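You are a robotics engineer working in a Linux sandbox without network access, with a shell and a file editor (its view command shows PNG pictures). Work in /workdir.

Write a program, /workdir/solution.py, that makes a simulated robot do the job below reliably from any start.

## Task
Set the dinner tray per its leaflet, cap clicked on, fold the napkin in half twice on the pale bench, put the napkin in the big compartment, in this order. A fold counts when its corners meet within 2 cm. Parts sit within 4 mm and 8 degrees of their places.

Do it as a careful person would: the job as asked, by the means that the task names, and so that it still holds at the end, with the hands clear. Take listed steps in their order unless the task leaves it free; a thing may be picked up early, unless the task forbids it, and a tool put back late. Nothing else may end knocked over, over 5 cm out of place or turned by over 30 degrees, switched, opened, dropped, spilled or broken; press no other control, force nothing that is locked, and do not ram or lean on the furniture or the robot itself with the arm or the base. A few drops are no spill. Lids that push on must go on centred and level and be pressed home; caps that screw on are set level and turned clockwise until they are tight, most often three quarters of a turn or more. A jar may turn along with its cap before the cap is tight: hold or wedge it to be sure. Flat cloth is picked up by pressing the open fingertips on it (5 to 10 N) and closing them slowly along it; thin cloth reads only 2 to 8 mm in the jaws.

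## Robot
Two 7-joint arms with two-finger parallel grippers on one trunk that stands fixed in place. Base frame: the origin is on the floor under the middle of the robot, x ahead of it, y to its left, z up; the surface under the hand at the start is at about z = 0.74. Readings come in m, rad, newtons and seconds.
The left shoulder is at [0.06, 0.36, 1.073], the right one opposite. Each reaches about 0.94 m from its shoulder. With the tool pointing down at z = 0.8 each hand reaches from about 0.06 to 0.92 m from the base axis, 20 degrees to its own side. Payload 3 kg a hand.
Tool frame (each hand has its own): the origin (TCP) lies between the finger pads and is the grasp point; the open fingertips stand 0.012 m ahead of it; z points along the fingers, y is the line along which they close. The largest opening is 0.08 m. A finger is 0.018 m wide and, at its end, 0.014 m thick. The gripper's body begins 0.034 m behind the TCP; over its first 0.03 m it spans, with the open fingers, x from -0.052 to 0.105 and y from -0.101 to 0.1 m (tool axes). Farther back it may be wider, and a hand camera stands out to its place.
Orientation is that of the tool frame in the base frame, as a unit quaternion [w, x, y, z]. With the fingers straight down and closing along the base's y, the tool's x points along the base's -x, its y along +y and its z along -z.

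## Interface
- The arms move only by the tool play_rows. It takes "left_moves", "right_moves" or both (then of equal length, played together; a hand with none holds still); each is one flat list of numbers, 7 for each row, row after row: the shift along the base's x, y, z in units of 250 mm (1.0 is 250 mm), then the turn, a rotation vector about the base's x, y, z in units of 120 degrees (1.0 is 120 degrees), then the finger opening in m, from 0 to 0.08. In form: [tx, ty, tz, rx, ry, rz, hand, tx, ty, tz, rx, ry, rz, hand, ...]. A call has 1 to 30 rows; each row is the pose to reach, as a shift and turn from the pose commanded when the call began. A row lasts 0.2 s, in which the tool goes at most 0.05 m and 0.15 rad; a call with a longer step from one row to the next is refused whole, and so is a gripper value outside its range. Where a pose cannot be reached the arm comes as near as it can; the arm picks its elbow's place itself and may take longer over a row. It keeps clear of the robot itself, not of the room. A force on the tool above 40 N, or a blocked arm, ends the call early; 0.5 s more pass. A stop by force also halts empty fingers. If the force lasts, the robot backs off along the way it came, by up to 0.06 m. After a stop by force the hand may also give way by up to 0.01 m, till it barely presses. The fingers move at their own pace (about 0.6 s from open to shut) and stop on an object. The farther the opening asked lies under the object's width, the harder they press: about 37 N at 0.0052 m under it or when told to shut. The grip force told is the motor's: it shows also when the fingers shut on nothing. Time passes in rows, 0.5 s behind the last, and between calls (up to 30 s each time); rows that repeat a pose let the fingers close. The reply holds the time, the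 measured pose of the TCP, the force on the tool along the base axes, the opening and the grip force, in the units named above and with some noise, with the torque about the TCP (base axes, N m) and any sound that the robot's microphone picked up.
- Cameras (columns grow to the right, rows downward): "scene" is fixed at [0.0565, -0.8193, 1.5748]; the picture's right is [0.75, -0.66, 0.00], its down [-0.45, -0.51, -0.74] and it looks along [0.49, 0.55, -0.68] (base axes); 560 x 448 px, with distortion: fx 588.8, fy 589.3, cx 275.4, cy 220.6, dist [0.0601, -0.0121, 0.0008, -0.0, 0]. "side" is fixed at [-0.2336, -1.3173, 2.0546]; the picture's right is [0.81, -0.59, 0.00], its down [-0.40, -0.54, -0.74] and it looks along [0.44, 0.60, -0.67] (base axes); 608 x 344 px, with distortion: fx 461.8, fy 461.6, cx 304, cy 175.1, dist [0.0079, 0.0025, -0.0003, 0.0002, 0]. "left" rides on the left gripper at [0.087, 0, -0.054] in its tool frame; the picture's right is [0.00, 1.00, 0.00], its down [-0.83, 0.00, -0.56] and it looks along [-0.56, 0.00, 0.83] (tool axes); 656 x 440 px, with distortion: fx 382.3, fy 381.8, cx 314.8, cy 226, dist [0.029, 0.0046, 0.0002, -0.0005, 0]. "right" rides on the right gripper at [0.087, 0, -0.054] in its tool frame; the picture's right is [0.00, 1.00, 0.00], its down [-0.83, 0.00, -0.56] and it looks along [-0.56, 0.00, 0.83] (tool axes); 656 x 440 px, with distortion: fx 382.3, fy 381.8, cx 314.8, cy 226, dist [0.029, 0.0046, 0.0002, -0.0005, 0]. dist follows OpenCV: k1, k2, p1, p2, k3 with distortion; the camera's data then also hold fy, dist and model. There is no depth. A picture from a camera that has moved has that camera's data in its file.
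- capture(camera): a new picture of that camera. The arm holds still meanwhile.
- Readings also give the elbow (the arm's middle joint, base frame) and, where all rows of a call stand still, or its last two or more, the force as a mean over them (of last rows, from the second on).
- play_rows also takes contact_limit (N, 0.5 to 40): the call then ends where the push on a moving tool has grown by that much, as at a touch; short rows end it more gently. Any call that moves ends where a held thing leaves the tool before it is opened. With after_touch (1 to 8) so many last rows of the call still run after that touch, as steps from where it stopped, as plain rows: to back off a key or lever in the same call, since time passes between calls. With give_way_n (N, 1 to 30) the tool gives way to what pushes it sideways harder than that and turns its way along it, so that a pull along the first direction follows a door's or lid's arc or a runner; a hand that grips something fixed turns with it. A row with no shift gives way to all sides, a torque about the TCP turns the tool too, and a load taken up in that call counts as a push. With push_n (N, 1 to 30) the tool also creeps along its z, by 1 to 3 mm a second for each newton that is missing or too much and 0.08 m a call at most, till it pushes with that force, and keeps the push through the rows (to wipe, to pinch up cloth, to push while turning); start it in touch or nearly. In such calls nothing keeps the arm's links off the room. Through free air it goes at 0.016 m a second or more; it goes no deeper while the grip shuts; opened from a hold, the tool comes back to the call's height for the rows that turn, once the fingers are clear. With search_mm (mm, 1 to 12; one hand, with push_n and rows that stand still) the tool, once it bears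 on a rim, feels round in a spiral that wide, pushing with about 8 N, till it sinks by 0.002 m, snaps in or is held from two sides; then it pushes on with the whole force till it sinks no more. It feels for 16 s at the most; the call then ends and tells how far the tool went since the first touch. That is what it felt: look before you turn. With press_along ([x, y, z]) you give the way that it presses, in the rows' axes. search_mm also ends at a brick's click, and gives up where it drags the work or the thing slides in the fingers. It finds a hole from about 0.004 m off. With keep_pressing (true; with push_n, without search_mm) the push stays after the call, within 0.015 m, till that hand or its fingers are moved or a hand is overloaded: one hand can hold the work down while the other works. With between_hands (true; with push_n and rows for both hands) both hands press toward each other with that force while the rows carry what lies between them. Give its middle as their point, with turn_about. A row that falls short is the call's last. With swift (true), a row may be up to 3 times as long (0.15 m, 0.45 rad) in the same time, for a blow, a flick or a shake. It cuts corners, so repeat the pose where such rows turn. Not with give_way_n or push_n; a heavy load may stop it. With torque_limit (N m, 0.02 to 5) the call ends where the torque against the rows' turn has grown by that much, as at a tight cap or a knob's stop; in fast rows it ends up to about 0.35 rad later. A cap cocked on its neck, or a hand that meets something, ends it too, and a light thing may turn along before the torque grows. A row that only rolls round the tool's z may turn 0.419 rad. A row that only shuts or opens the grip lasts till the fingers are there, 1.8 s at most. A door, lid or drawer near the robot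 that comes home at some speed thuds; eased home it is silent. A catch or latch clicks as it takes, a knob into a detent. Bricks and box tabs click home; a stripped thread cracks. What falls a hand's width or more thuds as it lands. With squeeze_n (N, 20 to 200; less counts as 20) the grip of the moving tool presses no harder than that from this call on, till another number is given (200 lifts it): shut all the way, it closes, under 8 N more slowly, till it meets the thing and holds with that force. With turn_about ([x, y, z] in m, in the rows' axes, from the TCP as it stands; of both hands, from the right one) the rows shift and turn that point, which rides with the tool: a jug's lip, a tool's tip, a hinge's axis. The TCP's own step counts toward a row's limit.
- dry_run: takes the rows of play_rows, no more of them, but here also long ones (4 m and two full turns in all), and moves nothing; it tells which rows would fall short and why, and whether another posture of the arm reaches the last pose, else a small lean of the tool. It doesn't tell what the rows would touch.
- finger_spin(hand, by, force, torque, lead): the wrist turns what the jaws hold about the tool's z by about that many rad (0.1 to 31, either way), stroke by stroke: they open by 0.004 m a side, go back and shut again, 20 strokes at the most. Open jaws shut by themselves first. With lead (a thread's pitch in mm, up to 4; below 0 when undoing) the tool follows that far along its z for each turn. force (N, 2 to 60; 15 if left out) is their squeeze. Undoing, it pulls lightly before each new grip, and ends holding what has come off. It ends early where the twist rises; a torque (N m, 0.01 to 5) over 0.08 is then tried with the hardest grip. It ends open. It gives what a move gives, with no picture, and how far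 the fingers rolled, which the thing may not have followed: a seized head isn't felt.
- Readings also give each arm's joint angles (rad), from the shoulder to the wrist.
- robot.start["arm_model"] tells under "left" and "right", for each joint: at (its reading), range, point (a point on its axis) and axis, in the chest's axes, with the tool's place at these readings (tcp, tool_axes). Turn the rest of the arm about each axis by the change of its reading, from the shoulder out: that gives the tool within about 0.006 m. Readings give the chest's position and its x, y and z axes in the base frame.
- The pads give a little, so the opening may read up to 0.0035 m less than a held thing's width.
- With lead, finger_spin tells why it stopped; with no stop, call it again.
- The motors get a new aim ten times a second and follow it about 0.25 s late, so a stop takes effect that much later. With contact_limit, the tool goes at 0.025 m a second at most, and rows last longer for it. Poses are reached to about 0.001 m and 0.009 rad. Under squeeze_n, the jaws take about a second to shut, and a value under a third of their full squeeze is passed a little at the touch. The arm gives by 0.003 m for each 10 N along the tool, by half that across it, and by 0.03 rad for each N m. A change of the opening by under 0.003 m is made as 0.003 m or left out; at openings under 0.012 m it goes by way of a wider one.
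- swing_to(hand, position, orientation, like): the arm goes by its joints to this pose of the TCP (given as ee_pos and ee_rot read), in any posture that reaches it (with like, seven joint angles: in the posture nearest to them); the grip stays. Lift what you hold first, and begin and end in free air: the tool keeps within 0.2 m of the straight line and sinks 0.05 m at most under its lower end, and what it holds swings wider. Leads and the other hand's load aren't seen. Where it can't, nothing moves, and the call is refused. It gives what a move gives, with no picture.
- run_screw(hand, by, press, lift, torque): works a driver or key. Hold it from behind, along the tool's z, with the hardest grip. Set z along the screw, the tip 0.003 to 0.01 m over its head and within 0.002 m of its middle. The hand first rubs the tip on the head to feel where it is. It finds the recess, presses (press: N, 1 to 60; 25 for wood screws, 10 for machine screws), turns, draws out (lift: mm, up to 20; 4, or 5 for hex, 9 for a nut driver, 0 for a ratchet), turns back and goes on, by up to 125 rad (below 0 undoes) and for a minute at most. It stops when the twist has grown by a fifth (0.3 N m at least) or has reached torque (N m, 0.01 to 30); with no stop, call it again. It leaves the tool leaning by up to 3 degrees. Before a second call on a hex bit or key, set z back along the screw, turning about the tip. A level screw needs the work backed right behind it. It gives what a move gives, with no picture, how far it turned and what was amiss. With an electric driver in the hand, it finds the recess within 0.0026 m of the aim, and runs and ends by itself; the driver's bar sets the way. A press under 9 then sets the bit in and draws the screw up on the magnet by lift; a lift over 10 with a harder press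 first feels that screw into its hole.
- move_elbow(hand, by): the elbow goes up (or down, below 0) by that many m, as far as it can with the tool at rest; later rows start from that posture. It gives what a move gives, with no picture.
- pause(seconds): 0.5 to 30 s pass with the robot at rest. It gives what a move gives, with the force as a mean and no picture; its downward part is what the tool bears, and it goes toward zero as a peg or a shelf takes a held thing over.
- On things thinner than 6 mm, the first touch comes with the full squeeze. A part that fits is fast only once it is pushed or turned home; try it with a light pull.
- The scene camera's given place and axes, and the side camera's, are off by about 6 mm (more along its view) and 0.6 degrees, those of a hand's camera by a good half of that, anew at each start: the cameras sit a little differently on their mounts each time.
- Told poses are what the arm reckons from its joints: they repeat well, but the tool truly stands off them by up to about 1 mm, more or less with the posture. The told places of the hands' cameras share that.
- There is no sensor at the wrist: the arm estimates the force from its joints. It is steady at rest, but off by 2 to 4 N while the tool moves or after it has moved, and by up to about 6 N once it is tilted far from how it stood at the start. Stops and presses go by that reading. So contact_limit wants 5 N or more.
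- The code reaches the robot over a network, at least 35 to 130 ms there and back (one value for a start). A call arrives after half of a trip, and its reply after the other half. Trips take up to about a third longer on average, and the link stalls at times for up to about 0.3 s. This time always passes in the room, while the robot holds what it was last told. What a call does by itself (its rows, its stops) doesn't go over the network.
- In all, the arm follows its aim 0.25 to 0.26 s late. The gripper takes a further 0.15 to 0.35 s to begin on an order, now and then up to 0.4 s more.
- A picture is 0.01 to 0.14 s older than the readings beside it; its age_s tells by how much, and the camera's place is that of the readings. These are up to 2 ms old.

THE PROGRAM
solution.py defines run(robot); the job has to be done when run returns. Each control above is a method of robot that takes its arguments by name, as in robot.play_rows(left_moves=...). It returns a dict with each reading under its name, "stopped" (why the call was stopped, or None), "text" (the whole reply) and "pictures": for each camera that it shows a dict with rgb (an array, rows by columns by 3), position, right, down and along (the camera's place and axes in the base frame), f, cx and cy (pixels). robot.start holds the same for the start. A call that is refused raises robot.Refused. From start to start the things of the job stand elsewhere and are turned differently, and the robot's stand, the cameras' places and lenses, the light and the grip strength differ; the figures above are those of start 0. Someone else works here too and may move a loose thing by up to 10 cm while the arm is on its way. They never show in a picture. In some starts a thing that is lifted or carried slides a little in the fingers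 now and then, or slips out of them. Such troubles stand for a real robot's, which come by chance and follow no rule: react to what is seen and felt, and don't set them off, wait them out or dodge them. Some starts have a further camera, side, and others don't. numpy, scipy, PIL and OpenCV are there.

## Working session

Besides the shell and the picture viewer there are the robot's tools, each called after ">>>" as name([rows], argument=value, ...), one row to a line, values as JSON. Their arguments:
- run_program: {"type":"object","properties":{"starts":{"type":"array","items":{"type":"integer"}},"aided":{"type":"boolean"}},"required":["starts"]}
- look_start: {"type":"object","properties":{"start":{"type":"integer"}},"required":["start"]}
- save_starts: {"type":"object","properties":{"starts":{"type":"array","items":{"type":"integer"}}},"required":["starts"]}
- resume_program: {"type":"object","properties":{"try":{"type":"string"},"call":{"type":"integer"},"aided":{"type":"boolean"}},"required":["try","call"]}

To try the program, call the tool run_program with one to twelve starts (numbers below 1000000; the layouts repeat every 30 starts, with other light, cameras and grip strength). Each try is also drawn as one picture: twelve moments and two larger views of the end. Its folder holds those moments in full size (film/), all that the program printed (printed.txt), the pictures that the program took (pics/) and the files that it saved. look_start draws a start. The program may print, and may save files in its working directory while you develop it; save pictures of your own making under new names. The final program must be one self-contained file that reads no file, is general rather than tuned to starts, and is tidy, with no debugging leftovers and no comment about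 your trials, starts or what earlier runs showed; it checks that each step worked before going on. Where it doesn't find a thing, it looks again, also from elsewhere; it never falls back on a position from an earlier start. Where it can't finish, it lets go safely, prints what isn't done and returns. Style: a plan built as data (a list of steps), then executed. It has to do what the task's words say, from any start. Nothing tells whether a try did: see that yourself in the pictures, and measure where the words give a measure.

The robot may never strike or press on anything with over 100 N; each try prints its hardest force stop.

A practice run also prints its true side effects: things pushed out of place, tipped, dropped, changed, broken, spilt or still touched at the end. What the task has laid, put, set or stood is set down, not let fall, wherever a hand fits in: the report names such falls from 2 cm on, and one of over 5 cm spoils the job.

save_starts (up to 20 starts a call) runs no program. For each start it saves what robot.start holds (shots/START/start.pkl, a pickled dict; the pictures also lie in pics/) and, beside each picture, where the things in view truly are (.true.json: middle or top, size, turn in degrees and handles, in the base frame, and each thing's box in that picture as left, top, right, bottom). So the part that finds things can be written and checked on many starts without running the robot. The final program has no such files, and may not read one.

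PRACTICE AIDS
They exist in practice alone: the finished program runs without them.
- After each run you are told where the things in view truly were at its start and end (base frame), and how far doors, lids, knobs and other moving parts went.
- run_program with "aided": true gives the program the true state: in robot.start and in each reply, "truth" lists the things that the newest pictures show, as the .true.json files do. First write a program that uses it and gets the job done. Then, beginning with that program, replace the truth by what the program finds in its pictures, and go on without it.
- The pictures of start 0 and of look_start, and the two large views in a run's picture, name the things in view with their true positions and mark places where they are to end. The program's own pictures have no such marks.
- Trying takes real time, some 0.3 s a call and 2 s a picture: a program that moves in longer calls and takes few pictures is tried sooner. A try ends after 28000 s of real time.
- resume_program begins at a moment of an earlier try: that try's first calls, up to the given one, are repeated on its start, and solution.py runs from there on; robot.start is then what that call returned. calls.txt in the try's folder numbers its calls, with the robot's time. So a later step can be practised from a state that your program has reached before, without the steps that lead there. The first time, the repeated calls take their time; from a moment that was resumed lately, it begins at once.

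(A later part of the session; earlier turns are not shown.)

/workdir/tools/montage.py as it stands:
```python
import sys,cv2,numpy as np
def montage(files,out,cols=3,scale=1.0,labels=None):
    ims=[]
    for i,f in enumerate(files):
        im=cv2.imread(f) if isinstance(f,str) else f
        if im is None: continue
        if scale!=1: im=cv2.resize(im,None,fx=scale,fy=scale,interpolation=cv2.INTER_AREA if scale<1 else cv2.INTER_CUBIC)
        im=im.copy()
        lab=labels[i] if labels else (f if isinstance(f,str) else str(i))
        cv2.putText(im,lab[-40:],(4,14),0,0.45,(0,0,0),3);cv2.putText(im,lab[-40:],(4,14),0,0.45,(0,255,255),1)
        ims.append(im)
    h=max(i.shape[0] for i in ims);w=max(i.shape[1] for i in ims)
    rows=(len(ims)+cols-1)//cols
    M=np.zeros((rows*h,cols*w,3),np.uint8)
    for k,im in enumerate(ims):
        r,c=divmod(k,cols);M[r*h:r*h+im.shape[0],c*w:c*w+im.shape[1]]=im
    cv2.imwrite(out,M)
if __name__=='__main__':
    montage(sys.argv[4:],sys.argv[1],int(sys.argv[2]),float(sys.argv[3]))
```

View /workdir/view/m1.png

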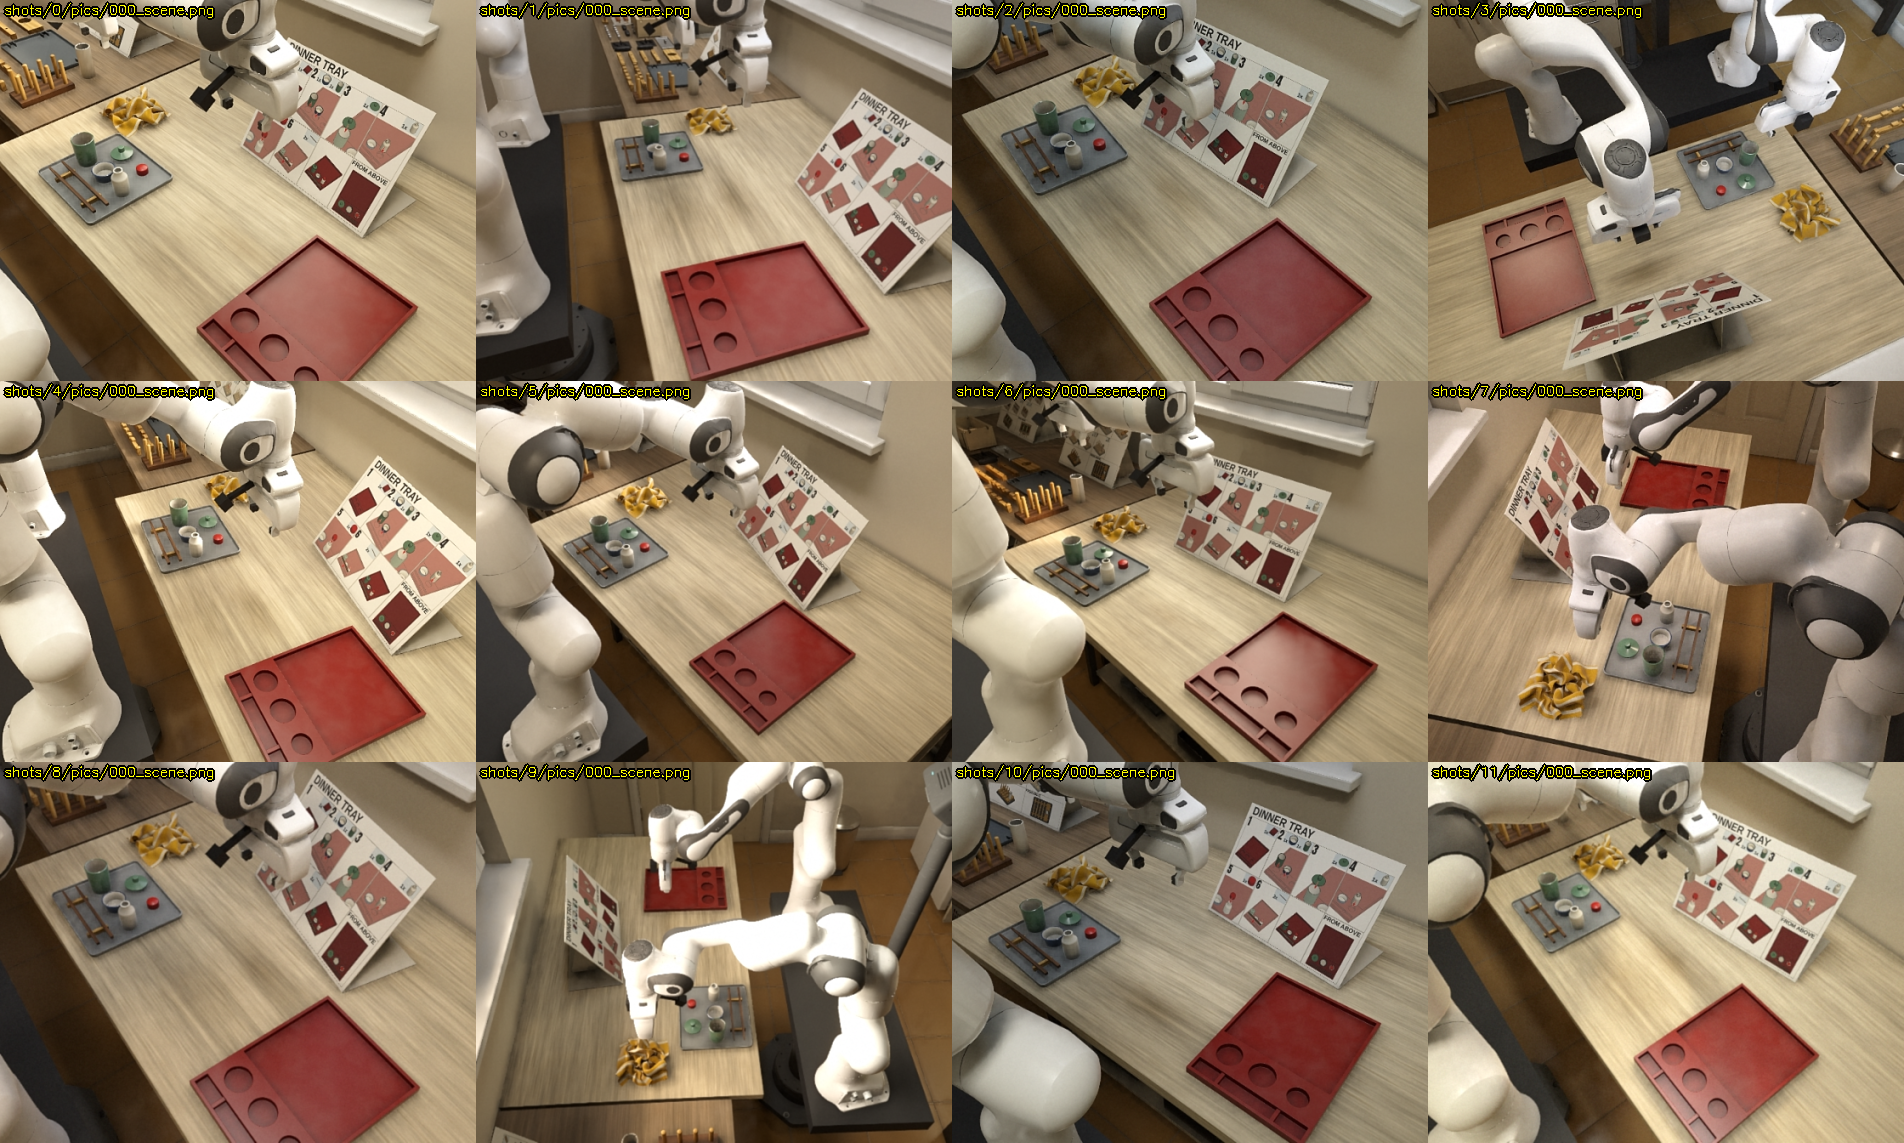

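```bash
cd /workdir; cat > solution.py <<'E'
import numpy as np, time, os, json
from scipy.spatial.transform import Rotation as Rot
def R_of(q): return Rot.from_quat([q[1],q[2],q[3],q[0]])
DOWN=R_of([0,0,1,0])
def run(robot):
    print(os.getcwd(), os.listdir('.'), os.path.exists('/workdir/tools'))
    print([a for a in dir(robot) if not a.startswith('_')])
    st={h:(np.array(robot.start[h+'_ee_pos']),R_of(robot.start[h+'_ee_rot'])) for h in('left','right')}
    def go(h,p,R):
        p0,R0=st[h]; d=np.array(p)-p0; rv=(R*R0.inv()).as_rotvec()
        n=int(max(np.linalg.norm(d)/0.04,np.linalg.norm(rv)/0.12))+1
        rows=[]
        for i in range(1,n+1): rows+=list(d*i/n/0.25)+list(rv*i/n/np.radians(120))+[0.08]
        t=time.time()
        r=robot.play_rows(**{h+'_moves':[float(x) for x in rows]})
        print(time.time()-t,r['text'], list(r['pictures']))
        st[h]=(np.array(p),R)
        t=time.time()
        r=robot.capture(camera=h)
        print('cap',time.time()-t, r['text'])
        return r
    print(json.dumps(robot.start.get('truth')))
    go('right',[0.66,-0.25,0.98],Rot.from_euler('y',-35,degrees=True)*DOWN)
    go('right',[0.70,-0.32,0.90],Rot.from_euler('y',-35,degrees=True)*DOWN)
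    go('right',[0.70,-0.18,0.90],Rot.from_euler('y',-35,degrees=True)*DOWN)
    go('right',[0.50,-0.525,0.98],Rot.from_euler('y',34,degrees=True)*DOWN)
    r=go('right',[0.40,-0.525,0.85],Rot.from_euler('y',20,degrees=True)*DOWN)
    go('left',[0.42,0.10,0.95],Rot.from_euler('y',34,degrees=True)*DOWN)
    r=go('left',[0.42,0.10,0.87],DOWN)
    print(json.dumps(r.get('truth')))
E
```

```text
(no output)
```

>>> run_program(starts=[0], aided=true)

```text
start 0: the program ran to its end; ended at 13 s after 14 calls; force stops 0; side effects: none; picture: runs/003_start0/film.png
truly, at the start (base frame, m): tea cup middle [0.459, 0.168, 0.78], turned -90.0 degrees; dipping dish middle [0.459, 0.086, 0.757], turned -90.0 degrees; vinegar flask middle [0.459, 0.01, 0.779], turned -90.0 degrees; tea cup lid middle [0.537, 0.128, 0.758], turned -90.0 degrees; walnut chopstick middle [0.37, 0.088, 0.759], turned -90.0 degrees; walnut chopstick middle [0.404, 0.088, 0.759], turned -90.0 degrees; flask cap middle [0.537, 0.038, 0.754], turned -90.0 degrees; napkin middle [0.672, 0.264, 0.757], its own corners [[0.613, 0.327, 0.741], [0.594, 0.187, 0.741], [0.751, 0.198, 0.741], [0.734, 0.344, 0.741]], 25% lying open; pale bench top [0.696, -0.25, 0.74], turned -90.0 degrees; big compartment top [0.576, -0.525, 0.745], turned -90.0 degrees; bamboo peg middle [0.597, 0.525, 0.791], turned -90.0 degrees; bamboo peg middle [0.553, 0.525, 0.791], turned -90.0 degrees; bamboo peg middle [0.509, 0.525, 0.791], turned -90.0 degrees; chopstick cup middle [0.686, 0.548, 0.79], turned -90.0 degrees; bamboo peg middle [0.597, 0.57, 0.791], turned -90.0 degrees; bamboo peg middle [0.465, 0.525, 0.791], turned -90.0 degrees
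truly, at the end (base frame, m): tea cup middle [0.459, 0.168, 0.78], turned -90.0 degrees; dipping dish middle [0.459, 0.086, 0.757], turned -90.0 degrees; vinegar flask middle [0.459, 0.01, 0.779], turned -90.0 degrees; tea cup lid middle [0.537, 0.128, 0.758], turned -90.0 degrees; walnut chopstick middle [0.37, 0.088, 0.759], turned -90.0 degrees; walnut chopstick middle [0.404, 0.088, 0.759], turned -90.0 degrees; flask cap middle [0.537, 0.038, 0.754], turned -90.0 degrees; napkin middle [0.672, 0.264, 0.757], its own corners [[0.613, 0.327, 0.741], [0.594, 0.187, 0.741], [0.751, 0.198, 0.741], [0.734, 0.344, 0.741]], 25% lying open; pale bench top [0.696, -0.25, 0.74], turned -90.0 degrees; big compartment top [0.576, -0.525, 0.745], turned -90.0 degrees; grey prep tray middle [0.462, 0.088, 0.748], turned -90.0 degrees; dinner tray middle [0.521, -0.525, 0.748], turned -90.0 degrees
ntact_force: [1.4, 0.1, 0.9]
right_torque: [0.04, 0.0, -0.08]
right_opening: 0.0801
right_grasp_force: 0.0
right_joint angles: [-0.438, 0.099, 0.03, 2.574, -0.194, 0.799, -0.25]
right_elbow: [0.1639, -0.4059, 1.3789]
left joints allow a turn about the tool's z of: [4.363, -1.396]
chest position: [-0.0001, -0.0001, 1.073]
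chest axes: [[1.0, 0.0, -0.0001], [0.0, 1.0, 0.0001], [0.0001, -0.0001, 1.0]] []
cap 1.5069334506988525 taken
[{"name": "tea cup", "centre": [0.459, 0.168, 0.78], "size": [0.056, 0.056, 0.072], "yaw": -90.0, "tilt": 0, "foot_top_z": [0.744, 0.816]}, {"name": "dipping dish", "centre": [0.459, 0.086, 0.757], "size": [0.058, 0.058, 0.027], "yaw": -90.0, "tilt": 0, "foot_top_z": [0.744, 0.771]}, {"name": "vinegar flask", "centre": [0.459, 0.01, 0.779], "size": [0.038, 0.038, 0.07], "yaw": -90.0, "tilt": 0, "foot_top_z": [0.744, 0.814]}, {"name": "tea cup lid", "centre": [0.537, 0.128, 0.758], "size": [0.058, 0.058, 0.029], "yaw": -90.0, "tilt": 0, "foot_top_z": [0.744, 0.773]}, {"name": "walnut chopstick", "centre": [0.37, 0.088, 0.759], "size": [0.21, 0.007, 0.007], "yaw": -90.0, "tilt": 0, "foot_top_z": [0.756, 0.763]}, {"name": "walnut chopstick", "centre": [0.404, 0.088, 0.759], "size": [0.21, 0.007, 0.007], "yaw": -90.0, "tilt": 0, "foot_top_z": [0.756, 0.763]}, {"name": "flask cap", "centre": [0.537, 0.038, 0.754], "size": [0.03, 0.03, 0.02], "yaw": -90.0, "tilt": 0, "foot_top_z": [0.744, 0.764]}, {"name": "napkin", "centre": [0.672, 0.264, 0.757], "corners": [[0.59, 0.327, 0.753], [0.594, 0.187, 0.741], [0.751, 0.198, 0.741], [0.734, 0.344, 0.741]], "top_z": 0.804, "own_corners": [[0.613, 0.327, 0.741], [0.594, 0.187, 0.741], [0.751, 0.198, 0.741], [0.734, 0.344, 0.741]], "lies_open": 0.25}, {"name": "pale bench", "top": [0.696, -0.25, 0.74], "size": [1.26, 0.78], "yaw": -90.0}, {"name": "big compartment", "top": [0.576, -0.525, 0.745], "size": [0.23, 0.21], "yaw": -90.0}, {"name": "grey prep tray", "centre": [0.462, 0.088, 0.748], "size": [0.25, 0.24, 0.016], "yaw": -90.0, "tilt": 0, "foot_top_z": [0.74, 0.756]}, {"name": "dinner tray", "centre": [0.521, -0.525, 0.748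], "size": [0.248, 0.338, 0.017], "yaw": -90.0, "tilt": 0, "foot_top_z": [0.74, 0.757]}, {"name": "bamboo peg", "centre": [0.465, 0.525, 0.791], "size": [0.013, 0.013, 0.085], "yaw": -90.0, "tilt": 0, "foot_top_z": [0.749, 0.834]}, {"name": "bamboo peg", "centre": [0.509, 0.525, 0.791], "size": [0.013, 0.013, 0.085], "yaw": -90.0, "tilt": 0, "foot_top_z": [0.749, 0.834]}]
```

```bash
cd /workdir; ls -R runs/003_start0 | head -60; head -c 3500 runs/003_start0/printed.txt; cat runs/003_start0/calls.txt | cut -c1-200;  python3 tools/montage.py view/m1.png 2 1.5 runs/003_start0/pics/00[1-4]*right.png;python3 tools/montage.py view/m2.png 2 1.5 runs/003_start0/pics/00[5-7]*.png
```

```text
runs/003_start0:
calls.txt
film
film.png
pics
printed.txt
solution.py

runs/003_start0/film:
00_0s.png
01_0s.png
02_8s.png
03_8s.png
04_8s.png
05_8s.png
06_13s.png
07_13s.png
08_13s.png
09_13s.png
10_13s.png
11_13s.png

runs/003_start0/pics:
000_left.json
000_left.png
000_right.json
000_right.png
000_scene.json
000_scene.png
000_side.json
000_side.png
002_right.json
002_right.png
004_right.json
004_right.png
006_right.json
006_right.png
009_right.json
009_right.png
011_right.json
011_right.png
013_left.json
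013_left.png
016_left.json
016_left.png
/workdir/runs/003_start0 ['.link', 'solution.py', 'printed.txt', 'pics'] True
['Refused', 'start']
[{"name": "tea cup", "centre": [0.459, 0.168, 0.78], "size": [0.056, 0.056, 0.072], "yaw": -90.0, "tilt": 0, "foot_top_z": [0.744, 0.816]}, {"name": "dipping dish", "centre": [0.459, 0.086, 0.757], "size": [0.058, 0.058, 0.027], "yaw": -90.0, "tilt": 0, "foot_top_z": [0.744, 0.771]}, {"name": "vinegar flask", "centre": [0.459, 0.01, 0.779], "size": [0.038, 0.038, 0.07], "yaw": -90.0, "tilt": 0, "foot_top_z": [0.744, 0.814]}, {"name": "tea cup lid", "centre": [0.537, 0.128, 0.758], "size": [0.058, 0.058, 0.029], "yaw": -90.0, "tilt": 0, "foot_top_z": [0.744, 0.773]}, {"name": "walnut chopstick", "centre": [0.37, 0.088, 0.759], "size": [0.21, 0.007, 0.007], "yaw": -90.0, "tilt": 0, "foot_top_z": [0.756, 0.763]}, {"name": "walnut chopstick", "centre": [0.404, 0.088, 0.759], "size": [0.21, 0.007, 0.007], "yaw": -90.0, "tilt": 0, "foot_top_z": [0.756, 0.763]}, {"name": "flask cap", "centre": [0.537, 0.038, 0.754], "size": [0.03, 0.03, 0.02], "yaw": -90.0, "tilt": 0, "foot_top_z": [0.744, 0.764]}, {"name": "napkin", "centre": [0.672, 0.264, 0.757], "corners": [[0.59, 0.327, 0.753], [0.594, 0.187, 0.741], [0.751, 0.198, 0.741], [0.734, 0.344, 0.741]], "top_z": 0.804, "own_corners": [[0.613, 0.327, 0.741], [0.594, 0.187, 0.741], [0.751, 0.198, 0.741], [0.734, 0.344, 0.741]], "lies_open": 0.25}, {"name": "pale bench", "top": [0.696, -0.25, 0.74], "size": [1.26, 0.78], "yaw": -90.0}, {"name": "big compartment", "top": [0.576, -0.525, 0.745], "size": [0.23, 0.21], "yaw": -90.0}, {"name": "bamboo peg", "centre": [0.597, 0.525, 0.791], "size": [0.013, 0.013, 0.085], "yaw": -90.0, "tilt": 0, "foot_top_z": [0.749, 0.834]}, {"name": "bamboo peg", "centre":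 [0.553, 0.525, 0.791], "size": [0.013, 0.013, 0.085], "yaw": -90.0, "tilt": 0, "foot_top_z": [0.749, 0.834]}, {"name": "bamboo peg", "centre": [0.509, 0.525, 0.791], "size": [0.013, 0.013, 0.085], "yaw": -90.0, "tilt": 0, "foot_top_z": [0.749, 0.834]}, {"name": "chopstick cup", "centre": [0.686, 0.548, 0.79], "size": [0.044, 0.044, 0.1], "yaw": -90.0, "tilt": 0, "foot_top_z": [0.74, 0.84]}, {"name": "bamboo peg", "centre": [0.597, 0.57, 0.791], "size": [0.013, 0.013, 0.085], "yaw": -90.0, "tilt": 0, "foot_top_z": [0.749, 0.834]}, {"name": "bamboo peg", "centre": [0.465, 0.525, 0.791], "size": [0.013, 0.013, 0.085], "yaw": -90.0, "tilt": 0, "foot_top_z": [0.749, 0.834]}]
1.455566167831421 time: 1.9
left_ee_pos: [0.6149, 0.3095, 0.9824]
left_ee_rot: [0.0, 0.0, 1.0, 0.0]
left_contact_force: [-0.8, -0.6, -1.0]
left_torque: [0.09, -0.11, -0.01]
left_opening: 0.0801
left_grasp_force: 0.0
left_joint angles: [0.094, 0.133, -0.003, 2.143, 0.0, 0.866, 0.091]
left_elbow: [0.183, 0.349, 1.3751]
right_ee_pos: [0.6598, -0.2502, 0.9808]
right_ee_rot: [0.3, 0.003, 0.954, -0.002]
right_contact_force: [-1.6, -2.1, 0.4]
right_torque: [0.12, -0.11, 0.11]
right_opening: 0.0801
right_grasp_force: 0.0
right_joint angles: [0.19, 0.173, -0.089, 2.311, -0.75, 0.073, 0.846]
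right_elbow: [0.1941, -0.3419, 1.3699]
right joints allow a turn about the tool's z of: [2.793, -4.712]
chest position: [-0.0004, -0.0, 1.073]
chest axes: [[1.0, 0.0, 0.0002], [0.0, 1.0, 0.0], [-0.0002, 0.0, 1.0]] []
cap 1.2421362400054932 taken
1.1835064888000488 time: 3.2
left_ee_pos: [0.6151, 0.3095, 0.9823]
left_ee_rot: [0.0, 0.0, 1.0, 0.0]
left_contact_force: [-0.5, -1.4, -1.1]
left_torque: [0.14, -0.09, 0.02]
left_opening: 0.0801
left_grasp_force: 0.0
le1 1.9 s play_rows
2 2.0 s capture
3 3.2 s play_rows
4 3.3 s capture
5 4.7 s play_rows
6 4.8 s capture
7 7.7 s play_rows
8 7.8 s capture
9 9.4 s play_rows
10 9.5 s capture
11 11.7 s play_rows
12 11.8 s capture
13 13.4 s play_rows
14 13.4 s capture
```

```bash
cd /workdir; python3 - <<'E'
import cv2,sys
sys.path.insert(0,'tools')
from montage import montage
d='runs/003_start0/pics/'
montage([cv2.rotate(cv2.imread(d+f),cv2.ROTATE_180) for f in['002_right.png','004_right.png','006_right.png','009_right.png']],'view/m1.png',2,1.5)
montage([cv2.rotate(cv2.imread(d+f),cv2.ROTATE_180) for f in['011_right.png','013_left.png','016_left.png']],'view/m2.png',2,1.5)
E
```

```text
(no output)
```

View /workdir/view/m1.png

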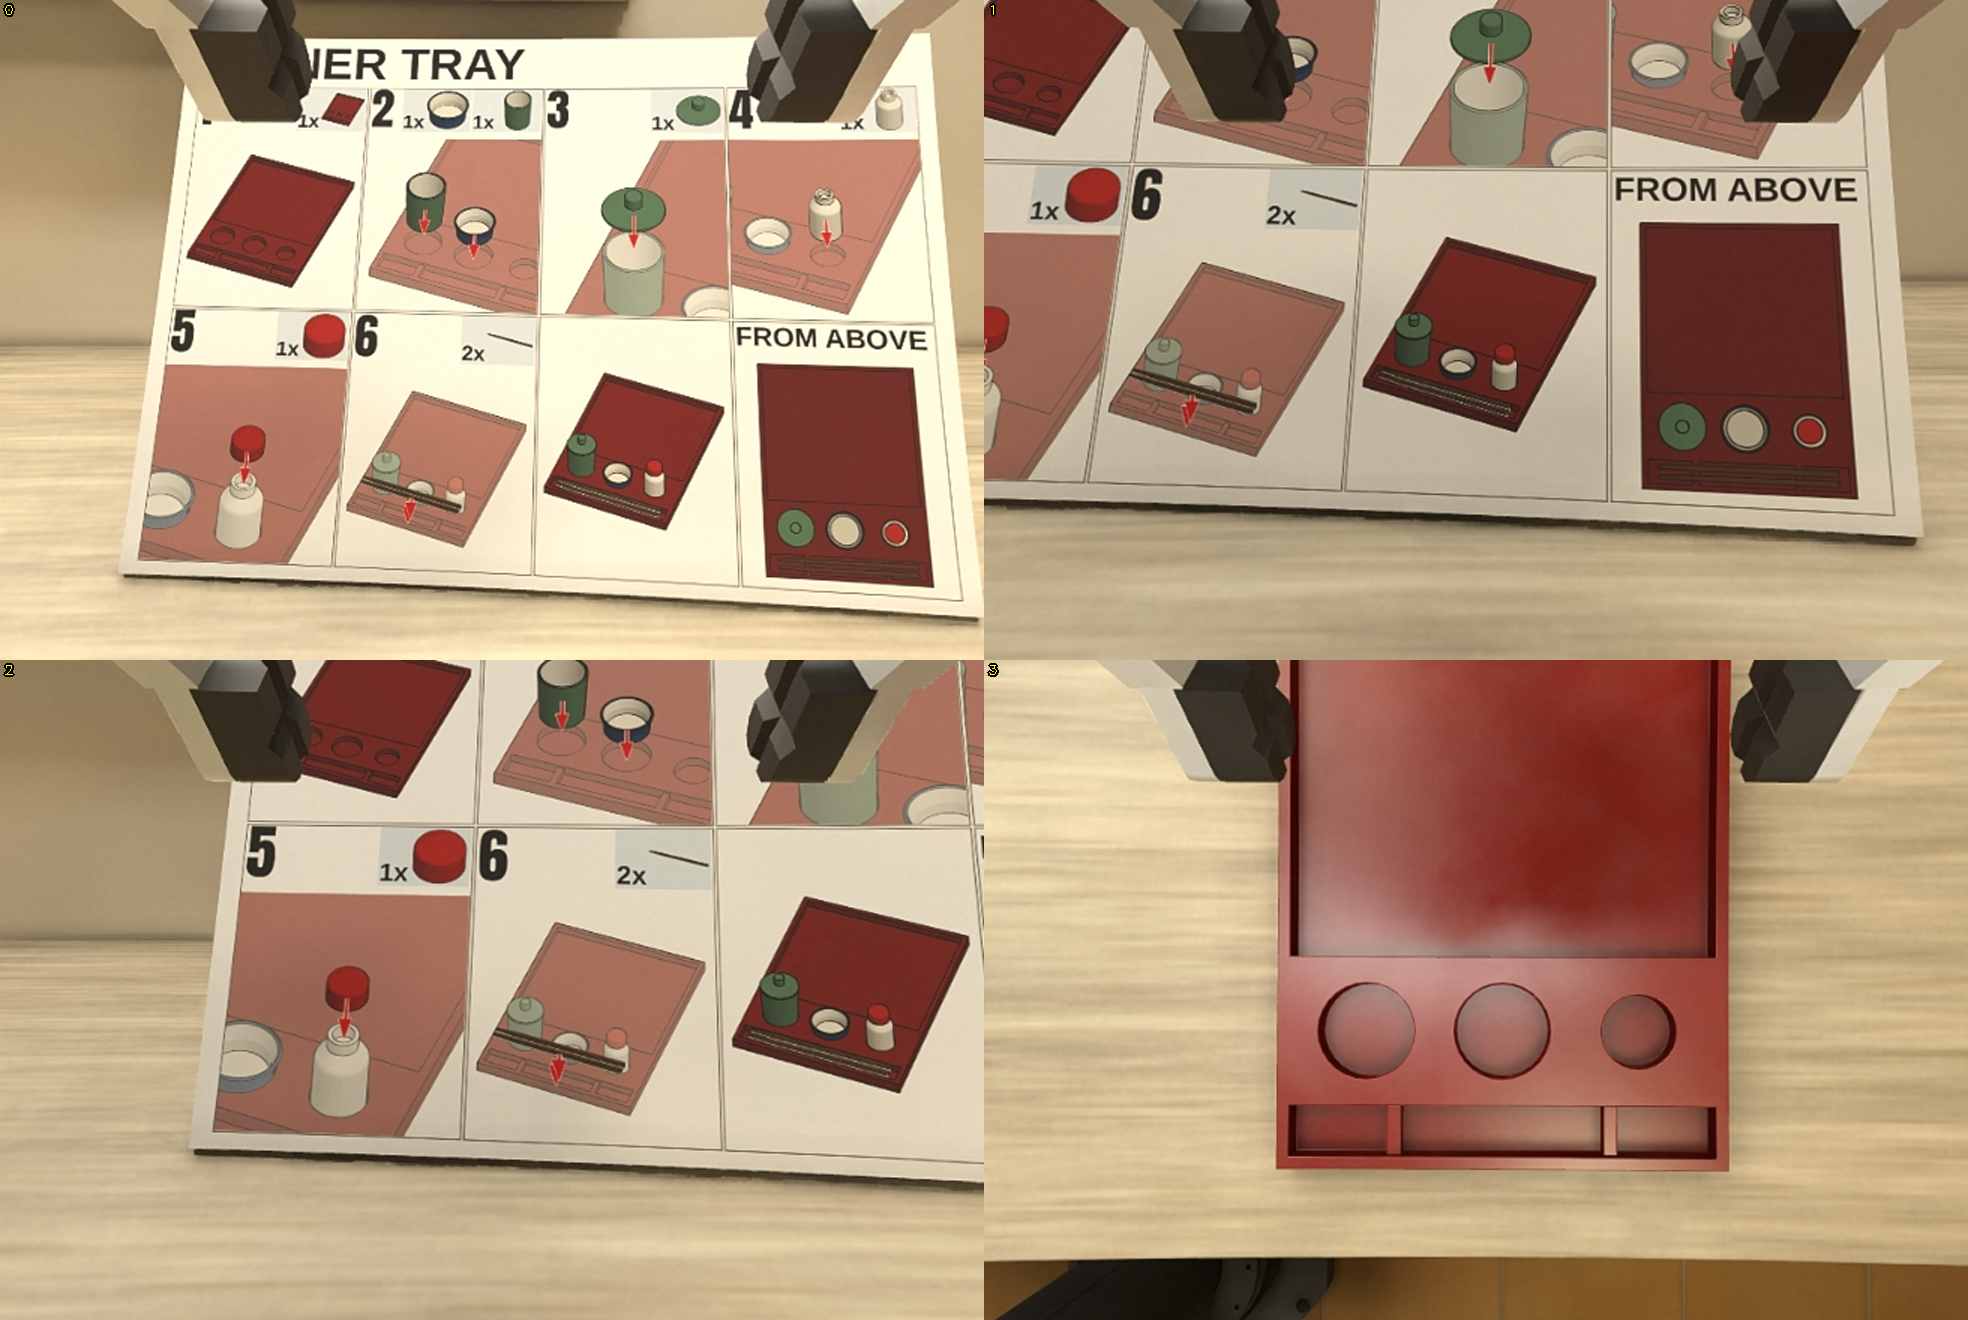

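View /workdir/view/m2.png

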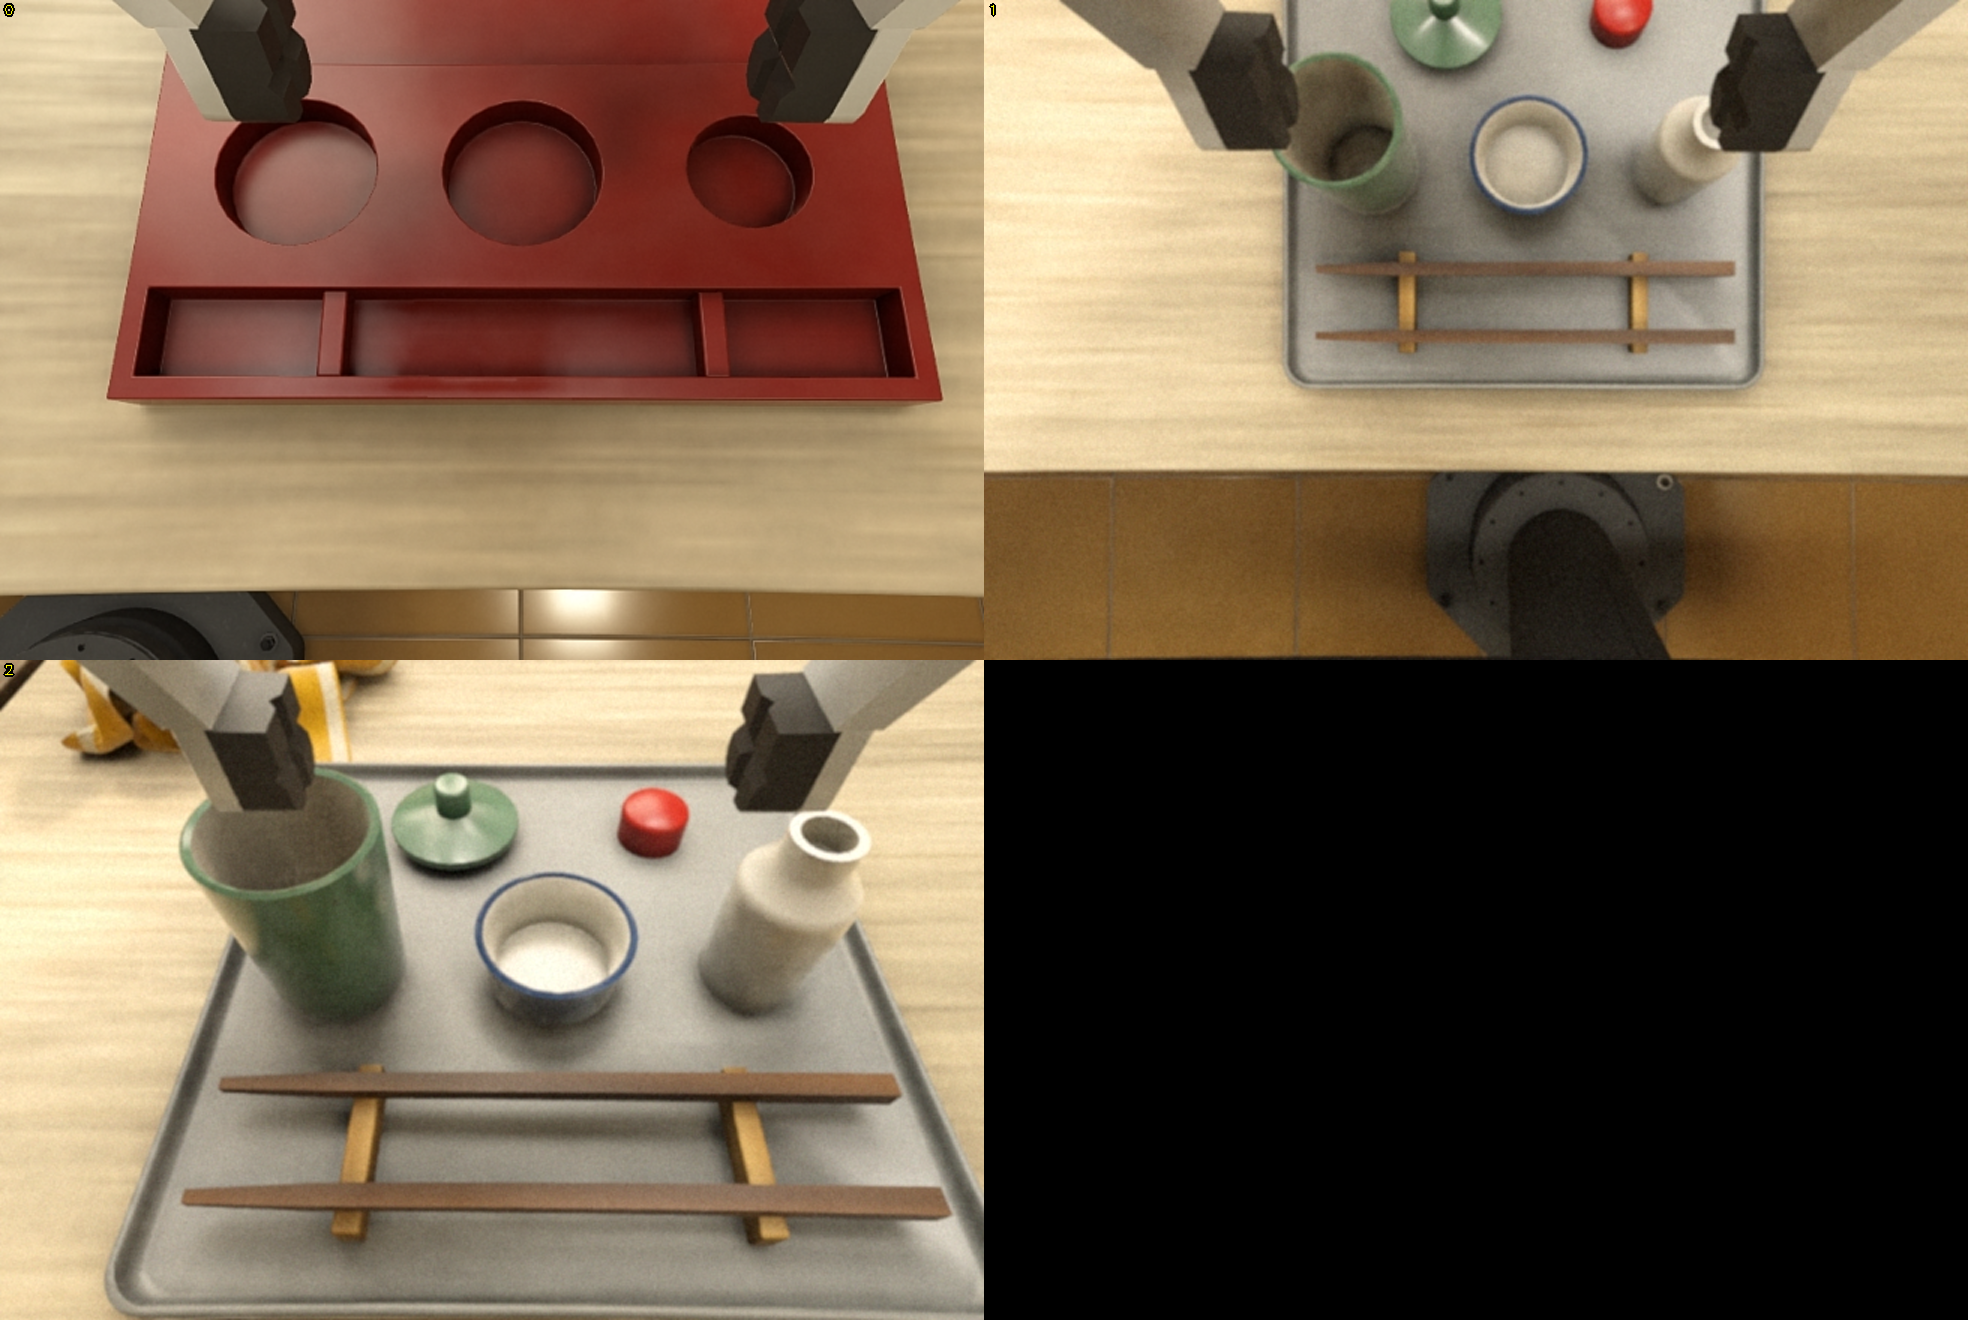

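```bash
cd /workdir; python3 - <<'E'
import cv2,sys,json,pickle,numpy as np
sys.path.insert(0,'tools')
from montage import montage
def proj(c,P):
    P=np.atleast_2d(P)-c['position']; R=np.array([c['right'],c['down'],c['along']])
    q=P@R.T
    K=np.array([[c['f'],0,c['cx']],[0,c['fy'],c['cy']],[0,0,1]])
    return cv2.projectPoints(q.reshape(-1,1,3),np.zeros(3),np.zeros(3),K,np.array(c['dist'],float))[0].reshape(-1,2)
ims=[];labs=[]
for s in range(40):
    p=pickle.load(open(f'shots/{s}/start.pkl','rb'))
    t=[t for t in json.load(open(f'shots/{s}/pics/000_left.true.json'))['things'] if t['name']=='napkin'][0]
    print(s,t['own_corners'],t['top_z'],t['lies_open'],p['left_ee_pos'],p['right_ee_pos'],p['pictures']['left']['rgb'].shape,p['pictures']['left']['f'])
    c=p['pictures']['left']
    X,Y=np.meshgrid(t['centre'][0]+np.linspace(.14,-.14,400),t['centre'][1]+np.linspace(.14,-.14,400),indexing='ij')
    uv=proj(c,np.stack([X,Y,0*X+.745],-1).reshape(-1,3)).reshape(400,400,2).astype(np.float32)
    im=c['rgb'][...,::-1].copy()
    for u in proj(c,np.array(t['own_corners'])): cv2.circle(im,tuple(int(v) for v in u),3,(255,0,0),-1)
    ims.append(cv2.remap(im,uv[...,0],uv[...,1],cv2.INTER_LINEAR));labs.append(str(s))
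montage(ims[:20],'view/m1.png',5,1,labs[:20])
montage(ims[20:],'view/m2.png',5,1,labs[20:])
E
```

```text
0 [[0.613, 0.327, 0.741], [0.594, 0.187, 0.741], [0.751, 0.198, 0.741], [0.734, 0.344, 0.741]] 0.804 0.25 [0.6151, 0.3095, 0.9823] [0.5662, -0.2978, 1.0777] (440, 656, 3) 382.3
1 [[0.613, 0.327, 0.741], [0.594, 0.187, 0.741], [0.751, 0.198, 0.741], [0.734, 0.344, 0.741]] 0.804 0.25 [0.5651, 0.2393, 1.016] [0.5937, -0.1858, 1.0406] (440, 656, 3) 382.3
2 [[0.613, 0.327, 0.741], [0.594, 0.187, 0.741], [0.751, 0.198, 0.741], [0.734, 0.344, 0.741]] 0.804 0.25 [0.5142, 0.2251, 1.0414] [0.5728, -0.1934, 0.9811] (440, 656, 3) 382.3
3 [[0.613, 0.327, 0.741], [0.594, 0.187, 0.741], [0.751, 0.199, 0.741], [0.734, 0.344, 0.741]] 0.804 0.25 [0.5162, 0.2198, 0.9932] [0.6496, -0.2529, 0.9968] (440, 656, 3) 382.3
4 [[0.613, 0.327, 0.741], [0.594, 0.187, 0.741], [0.751, 0.198, 0.741], [0.734, 0.344, 0.741]] 0.804 0.25 [0.4929, 0.1736, 1.0459] [0.5206, -0.2347, 1.0195] (440, 656, 3) 382.3
5 [[0.613, 0.327, 0.741], [0.594, 0.187, 0.741], [0.751, 0.198, 0.741], [0.734, 0.344, 0.741]] 0.804 0.25 [0.4789, 0.2214, 1.052] [0.5533, -0.2825, 1.0775] (440, 656, 3) 382.3
6 [[0.613, 0.327, 0.741], [0.594, 0.187, 0.741], [0.751, 0.199, 0.741], [0.734, 0.344, 0.741]] 0.804 0.25 [0.5627, 0.3, 1.0648] [0.5078, -0.2054, 1.0615] (440, 656, 3) 382.3
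7 [[0.613, 0.327, 0.741], [0.594, 0.187, 0.741], [0.751, 0.199, 0.741], [0.734, 0.344, 0.741]] 0.804 0.25 [0.5612, 0.1945, 1.0054] [0.6389, -0.283, 0.9828] (440, 656, 3) 382.3
8 [[0.613, 0.327, 0.741], [0.594, 0.187, 0.741], [0.751, 0.199, 0.741], [0.734, 0.344, 0.741]] 0.804 0.25 [0.4931, 0.2332, 1.0011] [0.6144, -0.2535, 1.0357] (440, 656, 3) 382.3
9 [[0.613, 0.327, 0.741], [0.594, 0.187, 0.741], [0.751, 0.199, 0.741], [0.734, 0.344, 0.741]] 0.804 0.25 [0.6298, 0.271, 1.0289] [0.5828, -0.3004, 1.0093] (440, 656, 3) 382.3
10 [[0.613, 0.327, 0.741], [0.594, 0.187, 0.741], [0.751, 0.199, 0.741], [0.734, 0.344, 0.741]] 0.804 0.25 [0.6095, 0.2049, 1.0551] [0.4752, -0.2378, 1.0742] (440, 656, 3) 382.3
11 [[0.613, 0.327, 0.741], [0.594, 0.187, 0.741], [0.751, 0.199, 0.741], [0.734, 0.344, 0.741]] 0.804 0.25 [0.624, 0.2749, 0.9793] [0.5993, -0.2317, 1.0763] (440, 656, 3) 382.3
12 [[0.613, 0.327, 0.741], [0.594, 0.187, 0.741], [0.751, 0.199, 0.741], [0.734, 0.344, 0.741]] 0.804 0.25 [0.6079, 0.2213, 0.9904] [0.5981, -0.3135, 1.0573] (440, 656, 3) 382.3
13 [[0.613, 0.327, 0.741], [0.594, 0.187, 0.741], [0.751, 0.198, 0.741], [0.734, 0.344, 0.741]] 0.804 0.25 [0.5068, 0.229, 1.0192] [0.5075, -0.1544, 0.9819] (440, 656, 3) 382.3
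14 [[0.613, 0.327, 0.741], [0.594, 0.187, 0.741], [0.751, 0.199, 0.741], [0.734, 0.344, 0.741]] 0.804 0.25 [0.5599, 0.2534, 1.0719] [0.53, -0.2413, 1.0874] (440, 656, 3) 382.3
15 [[0.613, 0.327, 0.741], [0.594, 0.187, 0.741], [0.751, 0.199, 0.741], [0.734, 0.344, 0.741]] 0.804 0.25 [0.5663, 0.1943, 0.991] [0.5138, -0.2626, 0.9874] (440, 656, 3) 382.3
16 [[0.613, 0.327, 0.741], [0.594, 0.187, 0.741], [0.751, 0.198, 0.741], [0.734, 0.344, 0.741]] 0.804 0.25 [0.6087, 0.3307, 1.0607] [0.521, -0.2056, 1.0378] (440, 656, 3) 382.3
17 [[0.613, 0.327, 0.741], [0.594, 0.187, 0.741], [0.751, 0.199, 0.741], [0.734, 0.344, 0.741]] 0.804 0.25 [0.6416, 0.2406, 1.066] [0.6418, -0.2541, 1.0518] (440, 656, 3) 382.3
18 [[0.613, 0.327, 0.741], [0.594, 0.187, 0.741], [0.751, 0.199, 0.741], [0.734, 0.344, 0.741]] 0.804 0.25 [0.4917, 0.2619, 1.0463] [0.598, -0.281, 1.0331] (440, 656, 3) 382.3
19 [[0.613, 0.327, 0.741], [0.594, 0.187, 0.741], [0.751, 0.199, 0.741], [0.734, 0.344, 0.741]] 0.804 0.25 [0.5988, 0.3397, 1.0512] [0.6105, -0.3131, 1.071] (440, 656, 3) 382.3
20 [[0.663, 0.377, 0.741], [0.644, 0.237, 0.741], [0.801, 0.249, 0.741], [0.784, 0.394, 0.741]] 0.804 0.25 [0.5128, 0.3232, 0.9881] [0.6149, -0.1919, 1.0275] (440, 656, 3) 382.3
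21 [[0.613, 0.327, 0.741], [0.594, 0.187, 0.741], [0.751, 0.199, 0.741], [0.734, 0.344, 0.741]] 0.804 0.25 [0.4951, 0.18, 1.0516] [0.5986, -0.1922, 1.056] (440, 656, 3) 382.3
22 [[0.613, 0.327, 0.741], [0.594, 0.187, 0.741], [0.751, 0.199, 0.741], [0.734, 0.344, 0.741]] 0.804 0.25 [0.5227, 0.2628, 1.048] [0.5706, -0.2373, 1.0047] (440, 656, 3) 382.3
23 [[0.613, 0.327, 0.741], [0.594, 0.187, 0.741], [0.751, 0.199, 0.741], [0.734, 0.344, 0.741]] 0.804 0.25 [0.5327, 0.2347, 1.0663] [0.5792, -0.1874, 1.058] (440, 656, 3) 382.3
24 [[0.613, 0.327, 0.741], [0.594, 0.187, 0.741], [0.751, 0.199, 0.741], [0.734, 0.344, 0.741]] 0.804 0.25 [0.5562, 0.2982, 0.9923] [0.6229, -0.2571, 1.0049] (440, 656, 3) 382.3
25 [[0.613, 0.327, 0.741], [0.594, 0.187, 0.741], [0.751, 0.199, 0.741], [0.734, 0.344, 0.741]] 0.804 0.25 [0.6164, 0.2143, 1.0524] [0.4874, -0.21, 1.044] (440, 656, 3) 382.3
26 [[0.613, 0.327, 0.741], [0.594, 0.187, 0.741], [0.751, 0.198, 0.741], [0.734, 0.344, 0.741]] 0.804 0.25 [0.5354, 0.2971, 1.0291] [0.5732, -0.2923, 0.9961] (440, 656, 3) 382.3
27 [[0.613, 0.327, 0.741], [0.594, 0.187, 0.741], [0.751, 0.199, 0.741], [0.734, 0.344, 0.741]] 0.804 0.25 [0.5241, 0.1953, 1.0104] [0.5774, -0.174, 1.0378] (440, 656, 3) 382.3
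28 [[0.613, 0.327, 0.741], [0.594, 0.187, 0.741], [0.751, 0.199, 0.741], [0.734, 0.344, 0.741]] 0.804 0.25 [0.6128, 0.2803, 1.0316] [0.5636, -0.2601, 1.0318] (440, 656, 3) 382.3
29 [[0.613, 0.327, 0.741], [0.594, 0.187, 0.741], [0.751, 0.198, 0.741], [0.734, 0.344, 0.741]] 0.804 0.25 [0.5999, 0.2341, 1.0596] [0.4867, -0.2378, 1.0339] (440, 656, 3) 382.3
30 [[0.613, 0.327, 0.741], [0.594, 0.187, 0.741], [0.751, 0.199, 0.741], [0.734, 0.344, 0.741]] 0.804 0.25 [0.5887, 0.2251, 1.0476] [0.5379, -0.1633, 1.0702] (440, 656, 3) 382.3
31 [[0.613, 0.327, 0.741], [0.594, 0.187, 0.741], [0.751, 0.198, 0.741], [0.734, 0.344, 0.741]] 0.804 0.25 [0.4954, 0.1732, 1.0015] [0.5204, -0.1634, 0.9909] (440, 656, 3) 382.3
32 [[0.613, 0.327, 0.741], [0.594, 0.187, 0.741], [0.751, 0.199, 0.741], [0.734, 0.344, 0.741]] 0.804 0.25 [0.5052, 0.2065, 1.0158] [0.5441, -0.2345, 0.9886] (440, 656, 3) 382.3
33 [[0.613, 0.327, 0.741], [0.594, 0.187, 0.741], [0.751, 0.199, 0.741], [0.734, 0.344, 0.741]] 0.804 0.25 [0.5633, 0.2793, 1.0496] [0.6045, -0.2408, 1.0491] (440, 656, 3) 382.3
34 [[0.613, 0.327, 0.741], [0.594, 0.187, 0.741], [0.751, 0.199, 0.741], [0.734, 0.344, 0.741]] 0.804 0.25 [0.4718, 0.2289, 1.0468] [0.5007, -0.1678, 0.9879] (440, 656, 3) 382.3
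35 [[0.613, 0.327, 0.741], [0.594, 0.187, 0.741], [0.751, 0.199, 0.741], [0.734, 0.344, 0.741]] 0.804 0.25 [0.4561, 0.2494, 1.0378] [0.6252, -0.2365, 1.008] (440, 656, 3) 382.3
36 [[0.613, 0.327, 0.741], [0.594, 0.187, 0.741], [0.751, 0.198, 0.741], [0.734, 0.344, 0.741]] 0.804 0.25 [0.5038, 0.1781, 1.0512] [0.5236, -0.2469, 1.0158] (440, 656, 3) 382.3
37 [[0.613, 0.327, 0.741], [0.594, 0.187, 0.741], [0.751, 0.199, 0.741], [0.734, 0.344, 0.741]] 0.804 0.25 [0.5409, 0.2069, 0.9788] [0.5192, -0.1983, 0.9839] (440, 656, 3) 382.3
38 [[0.613, 0.327, 0.741], [0.594, 0.187, 0.741], [0.751, 0.199, 0.741], [0.734, 0.344, 0.741]] 0.804 0.25 [0.6252, 0.2127, 1.0394] [0.5659, -0.1815, 1.0869] (440, 656, 3) 382.3
39 [[0.613, 0.327, 0.741], [0.594, 0.187, 0.741], [0.751, 0.199, 0.741], [0.734, 0.344, 0.741]] 0.804 0.25 [0.5696, 0.2571, 1.0469] [0.5043, -0.2038, 0.9863] (440, 656, 3) 382.3
```

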